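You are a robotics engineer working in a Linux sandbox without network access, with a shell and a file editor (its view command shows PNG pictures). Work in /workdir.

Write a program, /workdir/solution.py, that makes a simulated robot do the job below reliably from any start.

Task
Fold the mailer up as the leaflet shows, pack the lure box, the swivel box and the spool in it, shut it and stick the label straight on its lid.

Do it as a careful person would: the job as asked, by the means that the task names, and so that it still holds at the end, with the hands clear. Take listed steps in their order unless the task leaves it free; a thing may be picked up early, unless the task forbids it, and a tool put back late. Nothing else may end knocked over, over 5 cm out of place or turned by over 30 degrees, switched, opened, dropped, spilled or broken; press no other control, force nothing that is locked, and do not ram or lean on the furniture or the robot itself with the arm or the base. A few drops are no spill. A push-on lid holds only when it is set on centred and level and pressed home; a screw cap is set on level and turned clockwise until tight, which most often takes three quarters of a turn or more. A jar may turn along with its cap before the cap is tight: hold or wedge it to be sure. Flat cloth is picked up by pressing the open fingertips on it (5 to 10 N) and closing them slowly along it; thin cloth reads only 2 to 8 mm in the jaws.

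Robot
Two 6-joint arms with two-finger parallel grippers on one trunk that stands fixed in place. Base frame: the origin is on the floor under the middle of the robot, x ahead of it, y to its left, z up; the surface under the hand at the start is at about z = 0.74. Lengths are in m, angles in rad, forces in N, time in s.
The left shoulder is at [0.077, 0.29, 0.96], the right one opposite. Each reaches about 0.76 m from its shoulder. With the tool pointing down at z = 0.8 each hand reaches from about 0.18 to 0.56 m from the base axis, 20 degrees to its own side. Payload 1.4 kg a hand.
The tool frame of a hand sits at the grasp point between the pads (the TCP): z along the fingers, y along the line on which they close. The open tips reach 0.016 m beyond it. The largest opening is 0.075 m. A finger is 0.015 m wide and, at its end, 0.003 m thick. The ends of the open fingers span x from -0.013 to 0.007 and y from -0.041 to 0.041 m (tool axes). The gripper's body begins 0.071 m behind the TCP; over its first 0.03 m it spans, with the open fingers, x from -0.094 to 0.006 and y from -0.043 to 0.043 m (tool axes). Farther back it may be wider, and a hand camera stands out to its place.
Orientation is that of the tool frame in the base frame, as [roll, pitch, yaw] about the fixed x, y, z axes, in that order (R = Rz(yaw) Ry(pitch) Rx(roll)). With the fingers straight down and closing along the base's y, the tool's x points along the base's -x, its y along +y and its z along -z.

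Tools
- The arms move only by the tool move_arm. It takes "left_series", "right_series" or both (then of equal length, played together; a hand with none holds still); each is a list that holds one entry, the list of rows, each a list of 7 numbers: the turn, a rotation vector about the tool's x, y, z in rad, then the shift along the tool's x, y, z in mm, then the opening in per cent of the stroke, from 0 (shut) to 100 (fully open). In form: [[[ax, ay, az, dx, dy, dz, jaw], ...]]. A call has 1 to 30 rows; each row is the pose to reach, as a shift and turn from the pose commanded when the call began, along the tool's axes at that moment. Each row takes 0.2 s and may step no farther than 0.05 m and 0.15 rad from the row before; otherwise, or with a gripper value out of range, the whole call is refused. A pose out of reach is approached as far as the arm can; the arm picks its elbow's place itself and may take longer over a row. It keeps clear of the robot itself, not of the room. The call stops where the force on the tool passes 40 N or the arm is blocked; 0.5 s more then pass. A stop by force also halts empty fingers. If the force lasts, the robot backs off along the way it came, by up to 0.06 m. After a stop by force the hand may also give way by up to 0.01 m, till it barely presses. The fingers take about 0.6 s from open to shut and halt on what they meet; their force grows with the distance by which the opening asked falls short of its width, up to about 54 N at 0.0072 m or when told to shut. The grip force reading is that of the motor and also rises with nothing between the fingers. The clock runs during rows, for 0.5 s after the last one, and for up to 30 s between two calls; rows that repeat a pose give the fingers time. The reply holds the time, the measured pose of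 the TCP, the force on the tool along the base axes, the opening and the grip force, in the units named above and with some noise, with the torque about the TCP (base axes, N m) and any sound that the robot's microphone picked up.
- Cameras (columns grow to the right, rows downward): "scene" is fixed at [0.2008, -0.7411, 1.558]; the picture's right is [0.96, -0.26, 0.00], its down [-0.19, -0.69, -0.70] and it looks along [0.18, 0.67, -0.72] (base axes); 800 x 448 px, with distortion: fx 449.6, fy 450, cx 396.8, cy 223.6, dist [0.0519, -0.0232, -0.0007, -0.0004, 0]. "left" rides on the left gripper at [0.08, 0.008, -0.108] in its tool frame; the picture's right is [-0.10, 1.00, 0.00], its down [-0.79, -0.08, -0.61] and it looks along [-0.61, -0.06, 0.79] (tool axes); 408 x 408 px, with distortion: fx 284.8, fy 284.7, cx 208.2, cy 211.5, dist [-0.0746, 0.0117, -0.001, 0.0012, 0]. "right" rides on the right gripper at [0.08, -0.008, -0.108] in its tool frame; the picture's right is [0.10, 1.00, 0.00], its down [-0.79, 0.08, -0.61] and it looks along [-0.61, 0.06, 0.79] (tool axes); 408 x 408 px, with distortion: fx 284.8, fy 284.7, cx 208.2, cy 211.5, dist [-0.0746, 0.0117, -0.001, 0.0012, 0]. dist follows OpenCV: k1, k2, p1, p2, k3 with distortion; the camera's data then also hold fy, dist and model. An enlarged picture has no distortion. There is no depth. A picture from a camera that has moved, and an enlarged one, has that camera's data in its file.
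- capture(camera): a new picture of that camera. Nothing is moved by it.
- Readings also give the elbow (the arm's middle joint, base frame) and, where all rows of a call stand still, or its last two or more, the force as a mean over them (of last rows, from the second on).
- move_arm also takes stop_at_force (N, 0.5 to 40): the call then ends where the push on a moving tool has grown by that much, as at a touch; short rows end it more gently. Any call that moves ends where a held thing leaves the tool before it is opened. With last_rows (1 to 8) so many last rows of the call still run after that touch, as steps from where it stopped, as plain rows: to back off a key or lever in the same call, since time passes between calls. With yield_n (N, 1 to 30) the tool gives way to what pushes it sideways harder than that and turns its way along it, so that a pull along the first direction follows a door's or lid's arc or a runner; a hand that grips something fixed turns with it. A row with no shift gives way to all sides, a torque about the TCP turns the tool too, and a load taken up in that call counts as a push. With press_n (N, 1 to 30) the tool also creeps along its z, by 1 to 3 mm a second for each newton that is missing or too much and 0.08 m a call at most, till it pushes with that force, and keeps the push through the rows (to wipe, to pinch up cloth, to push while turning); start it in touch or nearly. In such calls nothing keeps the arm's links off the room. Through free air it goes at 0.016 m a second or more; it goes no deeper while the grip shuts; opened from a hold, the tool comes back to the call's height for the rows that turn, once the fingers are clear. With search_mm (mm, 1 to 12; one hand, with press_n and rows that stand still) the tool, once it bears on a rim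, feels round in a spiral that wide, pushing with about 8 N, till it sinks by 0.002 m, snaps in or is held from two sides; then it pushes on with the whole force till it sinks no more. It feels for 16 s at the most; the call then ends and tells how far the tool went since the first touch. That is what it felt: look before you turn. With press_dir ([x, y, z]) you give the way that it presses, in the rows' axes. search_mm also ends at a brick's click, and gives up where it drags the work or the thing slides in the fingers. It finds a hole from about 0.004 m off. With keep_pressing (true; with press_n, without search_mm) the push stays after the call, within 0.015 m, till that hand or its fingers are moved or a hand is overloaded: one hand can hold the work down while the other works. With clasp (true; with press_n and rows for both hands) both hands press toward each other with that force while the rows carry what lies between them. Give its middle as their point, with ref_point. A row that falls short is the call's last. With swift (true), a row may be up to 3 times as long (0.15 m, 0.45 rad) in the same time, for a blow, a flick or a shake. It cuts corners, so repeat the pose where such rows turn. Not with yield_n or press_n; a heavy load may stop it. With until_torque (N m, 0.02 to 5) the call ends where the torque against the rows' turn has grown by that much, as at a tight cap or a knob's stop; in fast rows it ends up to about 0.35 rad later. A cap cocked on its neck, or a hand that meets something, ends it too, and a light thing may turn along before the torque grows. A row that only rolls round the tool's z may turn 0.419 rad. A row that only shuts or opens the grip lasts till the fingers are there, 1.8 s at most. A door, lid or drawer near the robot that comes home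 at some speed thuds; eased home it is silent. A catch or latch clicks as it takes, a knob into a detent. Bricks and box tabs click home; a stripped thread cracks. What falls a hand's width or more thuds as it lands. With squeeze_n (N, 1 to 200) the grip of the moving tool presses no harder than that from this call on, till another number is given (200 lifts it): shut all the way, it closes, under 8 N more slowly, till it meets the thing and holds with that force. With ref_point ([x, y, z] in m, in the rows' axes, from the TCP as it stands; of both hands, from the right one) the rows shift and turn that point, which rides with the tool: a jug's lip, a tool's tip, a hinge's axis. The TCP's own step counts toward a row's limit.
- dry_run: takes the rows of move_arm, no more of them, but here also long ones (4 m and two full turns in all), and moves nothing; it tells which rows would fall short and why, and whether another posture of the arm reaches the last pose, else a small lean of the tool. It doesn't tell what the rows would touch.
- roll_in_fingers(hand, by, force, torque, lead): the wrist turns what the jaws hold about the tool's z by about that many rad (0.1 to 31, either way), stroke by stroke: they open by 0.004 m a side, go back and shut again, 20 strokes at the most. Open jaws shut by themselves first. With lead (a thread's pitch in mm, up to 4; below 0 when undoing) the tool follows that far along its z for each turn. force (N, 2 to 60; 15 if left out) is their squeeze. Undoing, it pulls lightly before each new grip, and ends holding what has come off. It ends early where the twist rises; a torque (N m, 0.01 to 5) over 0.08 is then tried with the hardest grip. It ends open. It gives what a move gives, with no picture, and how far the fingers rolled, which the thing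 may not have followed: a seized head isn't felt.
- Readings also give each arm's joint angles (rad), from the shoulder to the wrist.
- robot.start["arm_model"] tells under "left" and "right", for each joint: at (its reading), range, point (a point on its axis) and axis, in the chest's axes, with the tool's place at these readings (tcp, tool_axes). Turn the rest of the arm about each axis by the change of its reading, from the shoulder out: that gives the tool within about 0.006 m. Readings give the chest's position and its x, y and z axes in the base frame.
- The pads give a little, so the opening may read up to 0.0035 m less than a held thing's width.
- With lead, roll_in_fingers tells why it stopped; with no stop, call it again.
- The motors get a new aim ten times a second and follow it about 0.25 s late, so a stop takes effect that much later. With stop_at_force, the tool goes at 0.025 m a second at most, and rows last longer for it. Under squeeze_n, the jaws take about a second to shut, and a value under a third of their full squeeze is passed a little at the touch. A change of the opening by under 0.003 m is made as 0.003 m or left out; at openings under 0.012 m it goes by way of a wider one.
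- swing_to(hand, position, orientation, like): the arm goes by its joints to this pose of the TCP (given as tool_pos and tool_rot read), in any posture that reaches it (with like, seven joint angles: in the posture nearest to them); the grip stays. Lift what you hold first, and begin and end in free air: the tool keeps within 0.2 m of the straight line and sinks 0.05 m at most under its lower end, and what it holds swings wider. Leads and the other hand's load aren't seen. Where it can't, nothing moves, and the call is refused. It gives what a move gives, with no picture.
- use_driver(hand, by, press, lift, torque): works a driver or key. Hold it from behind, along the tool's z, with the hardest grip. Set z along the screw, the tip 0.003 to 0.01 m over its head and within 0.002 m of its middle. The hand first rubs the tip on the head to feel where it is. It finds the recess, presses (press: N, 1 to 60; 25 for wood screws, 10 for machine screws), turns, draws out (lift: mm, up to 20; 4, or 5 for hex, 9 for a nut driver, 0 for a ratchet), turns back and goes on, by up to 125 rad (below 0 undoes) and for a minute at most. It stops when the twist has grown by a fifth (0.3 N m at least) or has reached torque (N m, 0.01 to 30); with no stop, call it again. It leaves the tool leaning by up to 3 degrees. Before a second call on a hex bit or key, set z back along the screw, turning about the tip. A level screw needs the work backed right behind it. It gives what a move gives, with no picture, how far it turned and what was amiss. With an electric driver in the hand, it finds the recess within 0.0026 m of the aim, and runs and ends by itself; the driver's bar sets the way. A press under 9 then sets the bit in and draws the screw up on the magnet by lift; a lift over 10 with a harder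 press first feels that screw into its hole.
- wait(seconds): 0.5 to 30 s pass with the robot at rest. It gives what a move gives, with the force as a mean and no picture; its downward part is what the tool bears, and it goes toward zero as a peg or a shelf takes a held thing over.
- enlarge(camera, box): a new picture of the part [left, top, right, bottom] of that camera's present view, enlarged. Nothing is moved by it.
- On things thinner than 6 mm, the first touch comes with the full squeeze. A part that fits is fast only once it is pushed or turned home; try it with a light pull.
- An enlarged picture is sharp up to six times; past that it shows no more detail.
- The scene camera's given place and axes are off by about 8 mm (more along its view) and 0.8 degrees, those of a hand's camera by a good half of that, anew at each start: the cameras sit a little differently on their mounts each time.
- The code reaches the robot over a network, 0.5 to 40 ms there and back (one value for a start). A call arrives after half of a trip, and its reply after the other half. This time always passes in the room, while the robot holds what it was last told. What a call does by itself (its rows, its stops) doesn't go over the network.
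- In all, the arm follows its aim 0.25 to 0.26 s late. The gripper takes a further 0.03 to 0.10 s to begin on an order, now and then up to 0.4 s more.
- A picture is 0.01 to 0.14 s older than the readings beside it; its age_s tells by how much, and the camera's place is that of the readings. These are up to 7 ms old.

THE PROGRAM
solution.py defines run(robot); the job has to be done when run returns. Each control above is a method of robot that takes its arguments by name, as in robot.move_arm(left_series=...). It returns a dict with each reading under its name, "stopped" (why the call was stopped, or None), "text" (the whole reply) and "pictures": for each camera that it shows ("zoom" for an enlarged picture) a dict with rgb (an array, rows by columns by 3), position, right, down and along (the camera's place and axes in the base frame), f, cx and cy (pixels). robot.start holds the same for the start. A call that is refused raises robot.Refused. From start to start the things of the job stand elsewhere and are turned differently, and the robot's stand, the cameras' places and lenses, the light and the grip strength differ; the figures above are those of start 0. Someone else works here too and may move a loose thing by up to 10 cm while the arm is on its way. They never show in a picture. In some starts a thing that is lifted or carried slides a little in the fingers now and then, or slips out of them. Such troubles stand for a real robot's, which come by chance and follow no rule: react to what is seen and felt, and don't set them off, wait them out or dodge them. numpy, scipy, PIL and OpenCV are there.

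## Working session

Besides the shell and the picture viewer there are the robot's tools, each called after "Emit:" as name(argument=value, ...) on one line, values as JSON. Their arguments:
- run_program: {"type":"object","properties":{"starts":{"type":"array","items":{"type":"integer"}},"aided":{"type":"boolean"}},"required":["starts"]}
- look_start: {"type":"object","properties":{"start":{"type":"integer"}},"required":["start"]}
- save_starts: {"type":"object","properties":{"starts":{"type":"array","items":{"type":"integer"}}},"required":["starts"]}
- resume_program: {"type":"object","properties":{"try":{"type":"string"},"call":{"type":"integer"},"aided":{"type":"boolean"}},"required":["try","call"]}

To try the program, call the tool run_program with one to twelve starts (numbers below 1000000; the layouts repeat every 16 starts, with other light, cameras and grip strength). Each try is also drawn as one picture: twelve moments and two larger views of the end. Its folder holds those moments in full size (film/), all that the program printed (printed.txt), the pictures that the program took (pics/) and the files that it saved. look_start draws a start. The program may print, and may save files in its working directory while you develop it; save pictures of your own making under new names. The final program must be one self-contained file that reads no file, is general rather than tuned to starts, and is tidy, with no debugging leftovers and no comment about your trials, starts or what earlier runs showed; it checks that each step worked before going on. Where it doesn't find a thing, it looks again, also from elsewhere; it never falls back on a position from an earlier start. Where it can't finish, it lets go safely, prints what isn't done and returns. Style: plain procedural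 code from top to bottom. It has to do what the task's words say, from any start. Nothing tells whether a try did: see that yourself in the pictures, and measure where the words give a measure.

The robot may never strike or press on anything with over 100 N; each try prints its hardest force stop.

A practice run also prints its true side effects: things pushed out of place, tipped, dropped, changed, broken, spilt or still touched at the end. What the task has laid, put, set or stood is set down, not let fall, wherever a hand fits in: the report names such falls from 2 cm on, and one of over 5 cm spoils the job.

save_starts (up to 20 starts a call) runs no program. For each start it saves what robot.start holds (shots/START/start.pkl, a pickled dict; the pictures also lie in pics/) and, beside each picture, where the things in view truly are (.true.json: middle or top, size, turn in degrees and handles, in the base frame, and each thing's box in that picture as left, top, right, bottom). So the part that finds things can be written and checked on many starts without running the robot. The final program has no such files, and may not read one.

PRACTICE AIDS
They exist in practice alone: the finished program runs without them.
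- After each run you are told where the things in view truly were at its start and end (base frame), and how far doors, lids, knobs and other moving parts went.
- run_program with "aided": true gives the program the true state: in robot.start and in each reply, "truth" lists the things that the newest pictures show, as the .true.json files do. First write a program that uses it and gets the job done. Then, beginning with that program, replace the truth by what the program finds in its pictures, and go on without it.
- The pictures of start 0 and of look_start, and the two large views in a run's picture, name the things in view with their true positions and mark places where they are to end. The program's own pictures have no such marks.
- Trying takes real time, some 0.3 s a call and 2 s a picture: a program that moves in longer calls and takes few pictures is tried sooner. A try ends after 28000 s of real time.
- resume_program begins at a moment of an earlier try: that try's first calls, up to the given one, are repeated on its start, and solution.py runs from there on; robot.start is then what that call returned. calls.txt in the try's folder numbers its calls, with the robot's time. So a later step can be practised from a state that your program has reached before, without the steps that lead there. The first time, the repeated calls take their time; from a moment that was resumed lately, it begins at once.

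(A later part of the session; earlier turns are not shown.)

```bash
cd /workdir && wc -l src/*.py dev/dbg.py && cat src/10_arm.py src/20_cam.py
```

```text
  273 src/10_arm.py
  169 src/20_cam.py
  164 src/30_blank.py
   93 src/35_things.py
   37 src/40_model.py
   62 src/45_plan.py
   94 src/50_moves.py
   81 src/52_look.py
   99 src/54_items.py
  128 src/56_slide.py
  263 src/60_fold.py
   54 src/65_pack.py
  136 src/70_shut.py
   94 src/75_label.py
  114 dev/dbg.py
 1861 total
from itertools import product

import cv2
import numpy as np
from scipy.optimize import least_squares
from scipy.spatial.transform import Rotation as Rot

TABLE = 0.74
HANDS = ('left', 'right')
SIDE = {'left': 1, 'right': -1}
OTHER = {'left': 'right', 'right': 'left'}
UP = np.array([0, 0, 1.0])

S = {}      # what the program knows so far: readings, calibration, places


class Failed(Exception):
    """A step did not work and cannot be put right."""


# ---------------------------------------------------------------- poses

def unit(v):
    return np.asarray(v, float) / np.linalg.norm(v)


def turn(axis, angle):
    """Rotation matrix about x, y or z (0, 1, 2); angle in rad."""
    c, s = np.cos(angle), np.sin(angle)
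    i, j = (axis + 1) % 3, (axis + 2) % 3
    R = np.eye(3)
    R[i, i], R[i, j], R[j, i], R[j, j] = c, -s, s, c
    return R


def frame(p=(0, 0, 0), R=np.eye(3)):
    T = np.eye(4)
    T[:3, :3], T[:3, 3] = R, p
    return T


def small(v):
    """The pose of a rotation vector followed by a shift."""
    return frame(v[3:6], cv2.Rodrigues(np.array(v[:3], float))[0])


def flat(x, y, yaw, z=TABLE):
    return frame([x, y, z], turn(2, yaw))


def inv(T):
    return frame(-T[:3, :3].T @ T[:3, 3], T[:3, :3].T)


def put(T, X):
    return np.asarray(X) @ T[:3, :3].T + T[:3, 3]


def shifted(T, d):
    return frame(T[:3, 3] + d, T[:3, :3])


def rotvec(R):
    return Rot.from_matrix(R[:3, :3]).as_rotvec()


def yaw_of(T):
    return np.arctan2(T[1, 0], T[0, 0])


def wrap(a, period=2 * np.pi):
    return (a + period / 2) % period - period / 2


# ---------------------------------------------------------------- arms
# A hand's pose is that of its fingertips' middle, with the tool's axes.

TO_TIP = frame([0, 0, 0.016])
WRIST_TO_TIP = np.array([0.044, 0, 0.1823])
TOOL_AT_ZERO = np.array([[0, 0, 1.0], [0, 1, 0], [-1, 0, 0]])
LIMITS = np.array([[-2.5, 2.5], [-1.536, 2.059], [0.45, 3.054], [-1.536, 1.536], [0.035, 3.107], [-2.059, 2.059]])
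PLAY = np.radians(0.1)
STIFFNESS = np.array([80, 80, 80, 12, 12, 12.0])     # N m per rad
# The corners of the open gripper and of its camera.
HULL = np.array([[x, s * y, z] for s in (-1, 1) for x, y, z in [
    (0.006, 0.041, 0), (-0.006, 0.041, 0), (0.008, 0.06, -0.086), (-0.097, 0.06, -0.076),
    (-0.1, 0.045, -0.126), (0.1, 0.025, -0.116), (0.1, 0.025, -0.146)]])


def forward(h, q):
    s = SIDE[h]
    R = turn(2, -s * q[0])
    p = np.array([0.06, 0.3 * s, 0.96]) + R @ [0.02, 0, 0]
    for angle, link in ((q[1], [0, 0, 0.264]), (q[2] - np.pi / 2, [0.245, 0, 0.06]), (q[3], [0.074, 0, 0])):
        R = R @ turn(1, angle)
        p = p + R @ link
    R = R @ turn(2, s * (q[4] - np.pi / 2)) @ turn(0, -s * q[5]) @ TOOL_AT_ZERO
    return frame(p + R @ WRIST_TO_TIP, R)


def joints_for(h, T):
    """The joint angles for a pose; beyond its reach the elbow comes out stretched."""
    s = SIDE[h]
    w = T[:3, 3] - T[:3, :3] @ WRIST_TO_TIP - [0.06, 0.3 * s, 0.96]
    swing = np.arctan2(w[1], w[0])
    M = turn(2, -swing) @ T[:3, :3] @ TOOL_AT_ZERO.T
    pitch = wrap(np.arctan2(-M[2, 0], M[0, 0]) - np.pi / 2) + np.pi / 2
    x, z = np.hypot(w[0], w[1]) - 0.02 - 0.074 * np.cos(pitch), w[2] + 0.074 * np.sin(pitch)
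    upper, fore = 0.264, np.hypot(0.245, 0.06)
    bend = np.arccos(np.clip((x * x + z * z - upper ** 2 - fore ** 2) / (2 * upper * fore), -1, 1))
    shoulder = np.arctan2(x, z) - np.arctan2(fore * np.sin(bend), upper + fore * np.cos(bend))
    elbow = bend + np.arctan2(0.06, 0.245)
    return np.array([-s * swing, shoulder, elbow, pitch - shoulder - elbow + np.pi / 2,
                     np.pi / 2 + s * np.arcsin(np.clip(M[1, 0], -1, 1)), -s * np.arctan2(-M[1, 2], M[1, 1])])


def room(h, T):
    """How far (rad) the tightest joint is from its end at this pose."""
    q = joints_for(h, T) - S['offset'][h]
    return min((q - LIMITS[:, 0]).min(), (LIMITS[:, 1] - q).min())


def read_pose(h):
    r = S['reply']
    return frame(r[h + '_tool_pos'], Rot.from_euler('xyz', r[h + '_tool_rot']).as_matrix()) @ TO_TIP


def hand(h):
    """Where the hand truly is, by its calibrated readings."""
    return forward(h, joints_for(h, read_pose(h)) + S['offset'][h] - PLAY * S['way'][h])


def note(reply):
    for h in HANDS:
        moved = np.delete(np.array(reply[h + '_joint angles']) - S['reply'][h + '_joint angles'], 2)
        S['way'][h] = np.clip(S['way'][h] + moved / 0.004, -1, 1)
    S['reply'] = reply


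def trailing(q, sense):
    """How far the joints' friction holds them behind their orders when they turn in these senses."""
    pitch = q[1] + q[2] + q[3] - np.pi / 2
    load = 8.85 * np.sin(q[1]) + 4.82 + 0.87 * np.cos(pitch)
    friction = [0.41, 0.38 + 0.1 * load, 0.89, 0.63 + 0.66 * abs(np.cos(pitch) * np.sin(q[4])),
                0.72 + 0.455 * abs(np.sin(pitch) * np.cos(q[4])), 0.65]
    return np.radians(sense * friction - [0, 0.02 * load, 0.12, 0.08, 0.06, 0])


def sag(h, q, force):
    """How far the joints give when the fingertips push with this force."""
    tip = forward(h, q)[:3, 3]
    return np.array([(forward(h, q + 1e-4 * e)[:3, 3] - tip) @ force for e in np.eye(6)]) / 1e-4 / STIFFNESS


def orders_for(h, poses, push):
    """The joint orders that take the hand through the poses. The push is one to end with, or one for each pose."""
    if push.ndim == 1:
        push = np.linspace(S['push'][h], push, len(poses) + 1)[1:]
    orders, last, give = [], joints_for(h, S['aim'][h]), sag(h, joints_for(h, S['aim'][h]), S['push'][h])
    for k, T in enumerate(poses):
        q, force = joints_for(h, T), push[min(k, len(push) - 1)]
        before, give = give, sag(h, q, force) if force.any() else np.zeros(6)
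        S['sense'][h] = np.clip(S['sense'][h] + (q - last + give - before) / 0.002, -1, 1)
        orders.append(q - S['offset'][h] + trailing(q, S['sense'][h]) + give + S['trim'][h])
        last = q
    S['aim'][h], S['push'][h] = poses[-1], push[-1]
    return orders


def rows_needed(h, a, b):
    poses = [forward(h, a + (b - a) * k / 4) @ inv(TO_TIP) for k in range(5)]
    steps = [inv(A) @ B for A, B in zip(poses, poses[1:])]
    return int(4 * max(max(np.linalg.norm(D[:3, 3]) / 0.04, np.linalg.norm(rotvec(D)) / 0.135) for D in steps)) + 1


def play(paths, jaw=None, push=None, **options):
    """Run the hands through their lists of poses, a pose a row. False if that was cut short.
    A hand's opening (per cent) and push are one for all poses or one for each."""
    count = max(len(p) for p in paths.values())
    jaws = {h: (np.ravel((jaw or {}).get(h, S['jaw'][h])).tolist()) for h in paths}
    S['jaw'].update({h: j[-1] for h, j in jaws.items()})
    orders = {h: [S['order'][h]] + orders_for(h, (list(p) + [p[-1]] * count)[:count],
                                              np.array((push or {}).get(h, S['push'][h]), float))
              for h, p in paths.items()}
    rows = []
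    for k in range(count):
        n = max(rows_needed(h, *q[k:k + 2]) for h, q in orders.items())
        rows += [{h: (q[k] + (q[k + 1] - q[k]) * i / n, jaws[h][min(k, len(jaws[h]) - 1)]) for h, q in orders.items()}
                 for i in range(1, n + 1)]
    for first in range(0, len(rows), 30):
        series = {}
        for h in paths:
            start = TO_TIP @ inv(forward(h, S['order'][h]))
            steps = [(start @ forward(h, row[h][0]) @ inv(TO_TIP), row[h][1]) for row in rows[first:first + 30]]
            series[h + '_series'] = [[[*map(float, rotvec(D)), *map(float, 1000 * D[:3, 3]), float(opening)]
                                      for D, opening in steps]]
            S['order'][h] = rows[first:first + 30][-1][h][0]
        note(S['robot'].move_arm(**series, **options))
        if S['reply']['stopped'] or 'out of reach' in S['reply']['text']:
            for h in paths:
                sync(h)
            return False
    return True


def sync(h):
    """Make the hand's order, and our record of it, the place where it is."""
    T = read_pose(h) @ inv(TO_TIP)
    try:
        note(S['robot'].swing_to(hand=h, position=T[:3, 3].tolist(),
                                 orientation=Rot.from_matrix(T[:3, :3]).as_euler('xyz').tolist()))
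    except S['robot'].Refused:
        pass
    S['order'][h], S['aim'][h] = joints_for(h, T @ TO_TIP), hand(h)
    S['sense'][h], S['trim'][h], S['push'][h] = np.zeros(6), np.zeros(6), np.zeros(3)


def line(A, B, step=0.02, swing=0.09):
    """Poses on the straight way from A (left out) to B."""
    v, d = rotvec(inv(A) @ B), B[:3, 3] - A[:3, 3]
    n = int(max(1, np.ceil(np.linalg.norm(d) / step), np.ceil(np.linalg.norm(v) / swing)))
    return [frame(A[:3, 3] + d * k / n, A[:3, :3] @ cv2.Rodrigues(v * k / n)[0]) for k in range(1, n + 1)]


def lines(A, stops, step=0.02, swing=0.09):
    return [T for a, b in zip([A] + list(stops), stops) for T in line(a, b, step, swing)]


def arc(h, A, B):
    """Poses on the way from A (left out) to B along which the joints turn evenly."""
    a, b = joints_for(h, A), joints_for(h, B)
    coarse = [forward(h, a + (b - a) * k / 8) for k in range(9)]
    n = 8 * max(max(np.linalg.norm(P[:3, 3] - Q[:3, 3]) / 0.024, np.linalg.norm(rotvec(inv(P) @ Q)) / 0.11)
                for P, Q in zip(coarse, coarse[1:]))
    n = int(max(n, np.abs(b - a).max() / 0.11)) + 1
    return [forward(h, a + (b - a) * k / n) for k in range(1, n + 1)]


def move(h, *stops, step=0.02, jaw=None, push=None, rest=0, **options):
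    """Move one hand in straight lines through the stops."""
    path = lines(S['aim'][h], stops, step)
    return play({h: path + path[-1:] * rest}, None if jaw is None else {h: jaw},
                None if push is None else {h: push}, **options)


def grip(h, jaw, **options):
    """Set the opening (per cent) and return the width that is reached."""
    play({h: [S['aim'][h]] * 5}, {h: jaw}, **options)
    return S['reply'][h + '_grip_width']


def begin(robot):
    S.update(robot=robot, reply=robot.start)
    for key in ('offset', 'way', 'sense', 'trim'):
        S[key] = {h: np.zeros(6) for h in HANDS}
    S['push'] = {h: np.zeros(3) for h in HANDS}
    S['aim'] = {h: read_pose(h) for h in HANDS}
    S['order'] = {h: joints_for(h, read_pose(h)) for h in HANDS}
    S['jaw'] = {h: 100 for h in HANDS}
    S['mount'] = {h: MOUNT[h] for h in HANDS}
    S.update(grey={}, held={}, pinch={}, angles={}, place={}, tipped=False)


def pointing(p, heading, lean, roll=0):
    """A hand at p, leaning its fingers by `lean` degrees from straight down toward `heading`.
    At roll 0 the fingers' straight edges and the camera are on the side it leans away from."""
    heading, lean, roll = np.radians([heading, lean, roll])
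    return frame(p, turn(2, heading) @ turn(1, -lean) @ turn(2, roll) @ np.diag([-1.0, 1, -1]))


def parked(h):
    return pointing([0.25, 0.33 * SIDE[h], 0.95], 9 * SIDE[h], 0)



# ---------------------------------------------------------------- the hands' cameras

def nominal_mount(s):
    along = unit([-0.6086, -0.0602 * s, 0.7912])
    right = unit(np.cross([-0.7875, -0.0775 * s, -0.6114], along))
    return frame([0.08, 0.0078 * s, -0.1238], np.c_[right, np.cross(along, right), along])


def block(xs, ys, zs):
    return np.array([[x, y, z] for x in xs for y in ys for z in zs]) / 1000


MOUNT = {h: nominal_mount(SIDE[h]) for h in HANDS}
TIP_MARKS = np.array([[0.0064, -0.039, -0.0032], [0.0064, 0.039, -0.0032]])     # open fingertips, as pictured
FINGER = np.vstack([block((-6, 7), (0, 3), (0,)), block((-100, 7), (0, 25), (-76, -90))])
GRIPPER = [block((-100, 8), (-48, 48), (-126, -78)), block((-82, -6), (-38, 38), (-260, -126)),
           block((0, 103), (-25, 25), (-150, -112))]
# The table top, seen from above, in cells.
CELL = 0.004
GRID = np.stack(np.meshgrid(np.arange(0.1, 1, CELL), np.arange(-0.8, 0.8, CELL), TABLE, indexing='ij'), -1)[:, :, 0]


def place_camera(pic):
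    """Give the picture its camera's calibrated pose."""
    h = pic['camera']
    pic['hand'] = forward(h, pic['q'] + S['offset'][h])
    pic['T'] = pic['hand'] @ S['mount'][h]
    return pic


def picture(h):
    """A picture from this hand, with its brightness, its tints against the grey table, and what the hands hide."""
    pic = dict(S['robot'].capture(camera=h)['pictures'][h], camera=h)
    axes = Rot.from_matrix(np.c_[pic['right'], pic['down'], pic['along']]).as_matrix()
    pic['q'] = joints_for(h, frame(pic['position'], axes) @ inv(MOUNT[h])) - PLAY * S['way'][h]
    place_camera(pic)
    parts = []
    for k, T in ((h, pic['hand']), (OTHER[h], hand(OTHER[h]))):
        finger = FINGER + [0, S['reply'][k + '_grip_width'] / 2, 0]
        parts += [put(T, X) for X in [finger, finger * [1, -1, 1]] + GRIPPER[:1 if k == h else 3]]
    pic['hidden'] = grown(shade(pic, [X for X in parts if put(inv(pic['T']), X)[:, 2].min() > 0.01]), 6)
    return tint(pic)


def tint(pic):
    rgb = cv2.GaussianBlur(pic['rgb'].astype(np.float32), (0, 0), 0.8) + 1
    if pic['camera'] not in S['grey']:
        plain = rgb[(pic['hidden'] == 0) & (np.abs(np.log(rgb[..., 0] / rgb[..., 2])) < 0.2)]
        S['grey'][pic['camera']] = np.median(plain[plain[:, 1] > np.median(plain[:, 1])], 0)
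    r, g, b = np.log(rgb / S['grey'][pic['camera']]).transpose(2, 0, 1)
    pic.update(light=(r + g + b) / 3, red=r - b, green=g - (r + b) / 2)
    return pic


def project(pic, X, T=None):
    T = pic['T'] if T is None else T
    d = (np.asarray(X) - T[:3, 3]) @ T[:3, :3]
    depth = np.maximum(d[..., 2], 1e-3)
    x, y = d[..., 0] / depth, d[..., 1] / depth
    k1, k2, p1, p2 = pic['dist'][:4]
    r2 = np.minimum(x * x + y * y, 1.5)
    f = 1 + k1 * r2 + k2 * r2 * r2
    x, y = x * f + 2 * p1 * x * y + p2 * (r2 + 2 * x * x), y * f + p1 * (r2 + 2 * y * y) + 2 * p2 * x * y
    return np.stack([pic['cx'] + pic['f'] * x, pic['cy'] + pic['fy'] * y], -1)


def unproject(pic, uv, z):
    """The points at height z that show at these pixels."""
    K = np.array([[pic['f'], 0, pic['cx']], [0, pic['fy'], pic['cy']], [0, 0, 1]])
    rays = cv2.undistortPoints(np.reshape(uv, (-1, 1, 2)).astype(float), K, np.array(pic['dist'], float))[:, 0]
    rays = np.c_[rays, np.ones(len(rays))] @ pic['T'][:3, :3].T
    return pic['T'][:3, 3] + rays * (z - pic['T'][2, 3]) / np.minimum(rays[:, 2:], -0.05)


def sample(image, uv):
    uv = np.clip(uv, -9, 9999).astype(np.float32)
    if uv.ndim == 2:
        return sample(image, uv[None])[0]
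    return cv2.remap(image, uv[..., 0], uv[..., 1], cv2.INTER_LINEAR, borderMode=cv2.BORDER_REPLICATE)


def in_sight(pic, uv, border=3):
    return (uv.min(-1) > border) & (uv.max(-1) < len(pic['rgb']) - 1 - border) & (sample(pic['hidden'], uv) == 0)


def overhead(pic, image):
    """An image laid out on the table's cells; 0 where those are not in sight."""
    uv = project(pic, GRID)
    return sample(image.astype(np.float32), uv) * in_sight(pic, uv)


def cells(X):
    """Where points of the room lie in an overhead image."""
    return ((np.asarray(X) - GRID[0, 0]) / CELL)[..., 1::-1]


def filled(shape, point_sets):
    """A mask of the convex hulls of these sets of pixels."""
    mask = np.zeros(shape[:2], np.uint8)
    for uv in point_sets:
        cv2.fillConvexPoly(mask, cv2.convexHull(np.int32(8 * np.clip(uv, -9999, 9999))), 1, shift=3)
    return mask


def shade(pic, solids):
    return filled(pic['rgb'].shape, [project(pic, X) for X in solids])


def distances(mask):
    """How far (pixels) each pixel is from the mask."""
    return cv2.distanceTransform(np.uint8(mask == 0), cv2.DIST_L2, 5)


def grown(mask, by):
    return np.uint8(distances(mask) <= by)


def find_steps(image, uv, normal, reach):
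    """Along each normal, where the image drops most: the places and the drops."""
    s = np.arange(-reach - 1, reach + 1.1, 0.5)
    profile = sample(image, uv[:, None] + s[None, :, None] * normal[:, None])
    drop = profile[:, :-2] - profile[:, 2:]
    i, k = np.arange(len(uv)), drop[:, 1:-1].argmax(1) + 1
    a, b, c = drop[i, k - 1], drop[i, k], drop[i, k + 1]
    d = s[k + 1] + np.clip(0.25 * (a - c) / np.minimum(a - 2 * b + c, -1e-3), -0.5, 0.5)
    return uv + d[:, None] * normal, np.where((b >= a) & (b >= c), b, 0)


def outline(pic, solids):
    """Points on the outline of convex solids, as weights on their corners, and the outward normals in the picture."""
    uv, first, spots = project(pic, np.vstack(solids)), 0, []
    for solid in solids:
        ring = first + cv2.convexHull(np.float32(uv[first:first + len(solid)]), returnPoints=False).ravel()
        first += len(solid)
        for i, j in zip(ring, np.roll(ring, -1)):
            n = int(min(np.linalg.norm(uv[j] - uv[i]), 400) / 4 + 0.5)
            spots += [(i, j, (k + 0.5) / n) for k in range(n)]
    i, j, t = map(np.array, zip(*spots))
    weights = np.eye(len(uv))[i] * (1 - t[:, None]) + np.eye(len(uv))[j] * t[:, None]
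    normal = (uv[j] - uv[i])[:, ::-1] * [1, -1] / np.linalg.norm(uv[j] - uv[i], axis=1)[:, None]
    outside = sample(shade(pic, solids), weights @ uv + 2.5 * normal) == 0
    return weights[outside], normal[outside]


def fit_shape(pic, image, model, guess, spread, reaches=(9, 5, 3)):
    """Fit the outline of model(figures), a list of convex solids, to where the image drops from 1 to 0.
    Returns the figures and the share of the outline in sight that is matched."""
    guess, figures, share = np.array(guess, float), np.array(guess, float), 0
    for reach in reaches:
        weights, normal = outline(pic, model(figures))
        edge, drop = find_steps(image, project(pic, weights @ np.vstack(model(figures))), normal, reach)
        seen = in_sight(pic, edge) & in_sight(pic, edge + 3 * normal)
        ok = seen & (drop > 0.1)
        if ok.sum() < 12:
            return figures, 0
        weights, normal, edge = weights[ok], normal[ok], edge[ok]
        fit = least_squares(lambda v: np.r_[np.sum((project(pic, weights @ np.vstack(model(v))) - edge) * normal, 1),
                                            (v - guess) / spread],
                            figures, loss='cauchy', f_scale=reach / 3, x_scale=spread, max_nfev=6)
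        figures, share = fit.x, np.sum(np.abs(fit.fun[:ok.sum()]) < 2) / seen.sum()
    return figures, share


def view_pose(h, target, heading, lean, roll, distance, up=0.1):
    """The hand's pose at which the target shows above the fingertips: `up` from the picture's middle, as a slope."""
    T = pointing([0, 0, 0], heading, lean, roll)
    return shifted(T, target - put(T @ MOUNT[h], distance * unit([0, -up, 1])))
```

```bash
cd /workdir && cat src/40_model.py src/45_plan.py src/50_moves.py src/52_look.py
```

```text
# ---------------------------------------------------------------- the mailer as hinged panels
# Sides are -1 (the mailer's left) and 1. A crease is (parent panel, distance from the origin, outward direction).

CREASES = {'front': ('floor', 0.0475, (0, -1, 0)), 'back': ('floor', 0.0475, (0, 1, 0)),
           'lid': ('back', 0.1205, (0, 1, 0)), 'tuck': ('lid', 0.2124, (0, 1, 0))}
for s in (-1, 1):
    CREASES.update({('front ear', s): ('front', 0.0898, (s, 0, 0)), ('back ear', s): ('back', 0.0898, (s, 0, 0)),
                    ('outer', s): ('floor', 0.0932, (s, 0, 0)), ('top', s): (('outer', s), 0.1664, (s, 0, 0)),
                    ('inner', s): (('top', s), 0.1731, (s, 0, 0)), ('wing', s): ('lid', 0.082, (s, 0, 0))})


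def slab(*corners):
    return np.array([(x, y, z) for x, y in corners for z in (0, 1000 * CARD)]) / 1000


SLABS = {'floor': block((-93.2, 93.2), (-47.5, 47.5), (0, 3)), 'front': block((-90, 90), (-120.5, -47.5), (0, 3)),
         'back': block((-90, 90), (47.5, 120.5), (0, 3)), 'lid': block((-82.5, 82.5), (120.5, 212.4), (0, 3)),
         'tuck': slab(*[(s * x, y) for s in (-1, 1) for x, y in ((77.4, 212.4), (77.4, 262), (71, 274), (58, 280))])}
for s in (-1, 1):
    EAR = slab((89.8, 51), (133.2, 52), (133.2, 102.5), (108.6, 117.3), (89.8, 118.7)) * [s, 1, 1]
    SLABS.update({('back ear', s): EAR, ('front ear', s): EAR * [1, -1, 1],
                  ('outer', s): block((93.2 * s, 166.4 * s), (-49, 49), (0, 3)),
                  ('top', s): block((166.4 * s, 173.1 * s), (-44.7, 44.7), (0, 3)),
                  ('inner', s): slab((173.1, -44.7), (244.2, -41.7), (244.2, 41.7), (173.1, 44.7)) * [s, 1, 1],
                  ('wing', s): slab((82, 122), (103, 127.8), (123.4, 139.9), (146, 163), (146, 183.5), (82, 206.3)) * [s, 1, 1]})


def panel(name, angles):
    """The move that takes a panel from the flat blank to its place at these crease angles (degrees)."""
    if name == 'floor':
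        return np.eye(4)
    parent, distance, outward = CREASES[name]
    pivot = distance * np.array(outward) + [0, 0, CARD / 2]
    R = cv2.Rodrigues(np.cross(outward, UP) * np.radians(angles.get(name, 0)))[0]
    return panel(parent, angles) @ frame(pivot - R @ pivot, R)


# ---------------------------------------------------------------- room to move

def studded(corners):
    """The corners of a solid and points between them."""
    return np.unique(((corners[:, None] + corners) / 2).reshape(-1, 3).round(3), axis=0)


OPEN_FINGERS = np.array([[x, s * y, z] for s in (-1, 1) for x, y, z in [
    (0, 41, 0), (6, 45, -29), (-22, 43, -15), (-39, 45, -29), (-66, 52, -53), (6, 52, -53)]]) / 1000
BODY = np.vstack([studded(corners) for corners in GRIPPER])


def hand_points(T, jaw=100):
    fingers = OPEN_FINGERS - np.sign(OPEN_FINGERS) * [0, 0.000375 * (100 - jaw), 0]
    return put(T, np.vstack([fingers, BODY]))


def clearance(X, but=()):
    """How far each point is from the wall, the leaflet, the robot's stand and the things on the table."""
    gap = np.minimum(sample(S['open'], cells(X)), X[:, 0] - 0.13)
    for name, T in S['place'].items():
        if name not in but:
            corners, inside = solid(name), put(inv(T), X)
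            gap = np.minimum(gap, np.maximum(corners.min(0) - inside, inside - corners.max(0)).max(1))
    return gap


def tightness(margins):
    """A cost that grows fast as the smallest of these margins (m) shrinks."""
    return np.sum(np.exp(-np.clip(margins, -0.2, 1) / 0.008))


def reach(h, T):
    """The room in the joints as a margin."""
    return 0.15 * room(h, T)


def card_points(angles):
    """Points on the mailer, in its frame."""
    return np.vstack([put(panel(name, angles), studded(slab)) for name, slab in SLABS.items()])


def best_place(poses, angles, yaws, but=(), cost=lambda M: 0):
    """The mailer's place at which the hands have most room for these poses, a list of (hand, pose, opening)."""
    poses = [(h, inv(S['box']) @ T, jaw) for h, T, jaw in poses]
    hands, card = np.array([hand_points(T, jaw) for _, T, jaw in poses]), card_points(angles)

    def price(x, y, yaw):
        M = flat(x, y, np.radians(yaw))
        over = S['front edge'] + 0.012 - put(M, SLABS['floor'])[:, 0].min()
        gaps = clearance(put(M, hands.reshape(-1, 3)), but).reshape(len(poses), -1).min(1)
        return (tightness([reach(h, M @ T) for h, T, _ in poses]) + tightness(gaps) + cost(M) + 1e5 * max(over, 0)
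                + 3 * tightness(clearance(put(M, card), but).min()))

    tried = {v: price(*v) for v in product(np.arange(0.37, 0.53, 0.025), np.arange(-0.15, 0.16, 0.035), yaws)}
    for step in (1, 0.5, 0.5):
        for v in sorted(tried, key=tried.get)[:int(4 * step)]:
            tried.update({w: price(*w) for w in product(*[(c - step * d, c, c + step * d) for c, d in zip(v, (0.012, 0.016, 4))])})
    x, y, yaw = min(tried, key=tried.get)
    return flat(x, y, np.radians(yaw))


# ---------------------------------------------------------------- moves in the mailer's frame (mm, degrees, N)
# A move is written for the right hand on the mailer's right side, and mirrored for the left hand.

EX, EY = np.array([1.0, 0, 0]), np.array([0, 1.0, 0])


def mirror(h, v):
    return np.asarray(v, float) * [-SIDE[h], 1, 1]


def at(h, p, heading, lean, roll=0, tilt=0, finger=0):
    """Like pointing(); tilt leans the fingers on to the left of the heading.
    The point that comes to p lies `finger` mm from the middle, along the line on which they close."""
    s = -SIDE[h]
    heading, lean, tilt, roll = np.radians([90 + s * (heading - 90), lean, s * tilt, s * roll])
    R = turn(2, heading) @ turn(1, -lean) @ turn(0, tilt) @ turn(2, roll) @ np.diag([-1.0, 1, -1])
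    return S['box'] @ frame(mirror(h, p) / 1000, R) @ frame([0, -s * finger / 1000, 0])


def on(name, angles, T):
    """A pose on the flat blank, carried along with a panel as that is folded."""
    return S['box'] @ panel(name, angles) @ inv(S['box']) @ T


def along(h, force):
    return mirror(h, force) @ S['box'][:3, :3].T


def miss(h):
    """How far the fingertips are from their aim."""
    return mirror(h, 1000 * (hand(h)[:3, 3] - S['aim'][h][:3, 3]) @ S['box'][:3, :3])


def raised(T, mm):
    return shifted(T, UP * mm / 1000)


def backed(T, mm):
    return T @ frame([0, 0, -mm / 1000])


def ramp(t, *knots):
    """Straight lines through the knots (t, value, value, ...)."""
    knots = np.array(knots, float)
    return np.squeeze([np.interp(t, knots[:, 0], column) for column in knots[:, 1:].T])


def swing(hinge, out, angle, radius, off=0, inward=UP):
    """A point of a flap that lies along `out` when flat: `radius` from its hinge, `off` to its inner side."""
    c, s = np.cos(np.radians(angle)), np.sin(np.radians(angle))
    return np.asarray(hinge) + (radius * c - off * s) * out + (radius * s + off * c) * inward


def need(done, what='a move was cut short'):
    if not done:
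        raise Failed(what)


def go(h, *stops, **options):
    need(move(h, *stops, **options))


def follow(h, poses, forces=None, jaw=None, rest=1, **options):
    need(play({h: list(poses) + [poses[-1]] * rest}, None if jaw is None else {h: jaw},
              None if forces is None else {h: along(h, forces)}, **options))


def travel(h, *stops, jaw=None):
    """Go through free air, from stop to stop."""
    follow(h, [T for A, B in zip((S['aim'][h],) + stops, stops) for T in arc(h, A, B)], jaw=jaw, rest=0)


def aside(h):
    """Out of the other hand's way, above the mailer's flaps."""
    x, y = S['box'][:2, 3]
    return pointing([x - 0.07, y + 0.26 * SIDE[h], 0.9], -12 * SIDE[h], 5)


def hold(h, T, force=18):
    """Come down with shut fingers and keep pressing."""
    go(h, raised(T, 25), raised(T, 6), T, jaw=0)
    go(h, T, push=-force * UP, rest=2)


def let_go(h, mm=30):
    go(h, S['aim'][h], push=np.zeros(3), rest=1)
    go(h, raised(S['aim'][h], mm))


def stand_aside(h):
    let_go(h, 45)
    travel(h, aside(h))


# ---------------------------------------------------------------- looking

def view(h, target, headings, leans, distance, up=0.3):
    """A picture of the target, from the first of these directions (degrees) that the arm reaches with ease."""
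    poses = [view_pose(h, target, heading, lean, 0, distance, up) for heading in headings for lean in leans]
    T = max(poses, key=lambda T: min(reach(h, T), clearance(hand_points(T)).min(), 0.025))
    play({h: arc(h, S['aim'][h], T) + [T]}, {h: 100}, {h: np.zeros(3)})
    S['picture'] = picture(h)
    return S['picture']


def bearing(h, p):
    """The direction (degrees) and the distance in which a point lies from the arm's foot."""
    away = np.asarray(p)[:2] - [0.06, 0.3 * SIDE[h]]
    return np.degrees(np.arctan2(away[1], away[0])), np.linalg.norm(away)


def seek(h, name, z=TABLE, near=None):
    """Find a thing: first near a pose, then all over this hand's half of the table."""
    if near is not None:
        heading, distance = bearing(h, near[:3, 3])
        for swing_by, away in ((0, 0.27), (-25, 0.36)):
            pic = view(h, near[:3, 3], heading + SIDE[h] * (swing_by + np.array([0, -25, -50])),
                       ramp(distance, (0.45, 0), (0.65, 25)) + np.array([0, 12, -12, 24]), away)
            T = find_best([pic], name, z)
            if T is not None:
                return T
    T = find_best(survey(h), name, z)
    for x, y in product((0.16, 0.32), (0.5, 0.32, 0.14)):
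        if T is None:
            p = [S['front edge'] + x, y * SIDE[h], z]
            T = find_best([view(h, p, bearing(h, p)[0] + np.array([0, 20, -20]), (5, 18, 30), 0.36)], name, z)
    need(T is not None, f'the {name} was not found')
    return T


def mailer_solids(M, angles):
    """The panels in the room. While the mailer is tipped up, it lies on its back wall."""
    base = M @ inv(panel('back', angles)) if S['tipped'] else M
    return [put(base @ panel(name, angles), corners) for name, corners in SLABS.items()]


def fit_mailer(pic, free, doubt):
    """Set the mailer's place and the free crease angles from a picture. False if the picture doesn't match."""
    card = card_in(pic)
    evidence = (2 * card - 1) * (pic['hidden'] == 0)
    guess = np.r_[0, 0, 0, [S['angles'].get(name, 0) for name in free]]
    spread = np.r_[0.01 * doubt, 0.01 * doubt, 0.05 * doubt, [20] * len(free)]

    def state(v):
        return S['box'] @ flat(*v[:3], 0), {**S['angles'], **dict(zip(free, v[3:]))}

    def overlap(v):
        return evidence[shade(pic, mailer_solids(*state(v))) > 0].sum() - 15 * np.sum(((v - guess) / spread) ** 2)

    v, best = guess, overlap(guess)
    for scale in (2, 1, 1, 1, 0.5, 0.5, 0.5, 0.25, 0.25, 0.12, 0.12):
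        for step in np.vstack([np.diag(spread), -np.diag(spread)]) * scale:
            score = overlap(v + step)
            if score > best:
                v, best = v + step, score
    v, share = fit_shape(pic, card, lambda v: mailer_solids(*state(v)), v, spread, (7, 4, 3))
    report_fit(pic, free, state(v), share)
    if share > 0.6:
        S['box'], S['angles'] = state(v)
    return share > 0.6


def look(h, *free, doubt=1):
    """Look at the mailer from this hand's side, and measure its place and these crease angles."""
    corners = np.vstack(mailer_solids(S['box'], S['angles']))
    target = (corners.min(0) + corners.max(0)) / 2
    lean = ramp(target[2] - TABLE, (0.05, 15), (0.11, 35))
    for turned in ((160, 145, 130), (125, 110, 140), (185, 170, 155)):
        headings = np.degrees(yaw_of(S['box'])) + 90 - SIDE[h] * (np.array(turned) - 90)
        if fit_mailer(view(h, target, headings, (lean, lean + 10), 0.42), free, doubt):
            return [S['angles'][name] for name in free]
        doubt += 1.5
    raise Failed('the mailer does not look as it should')
```

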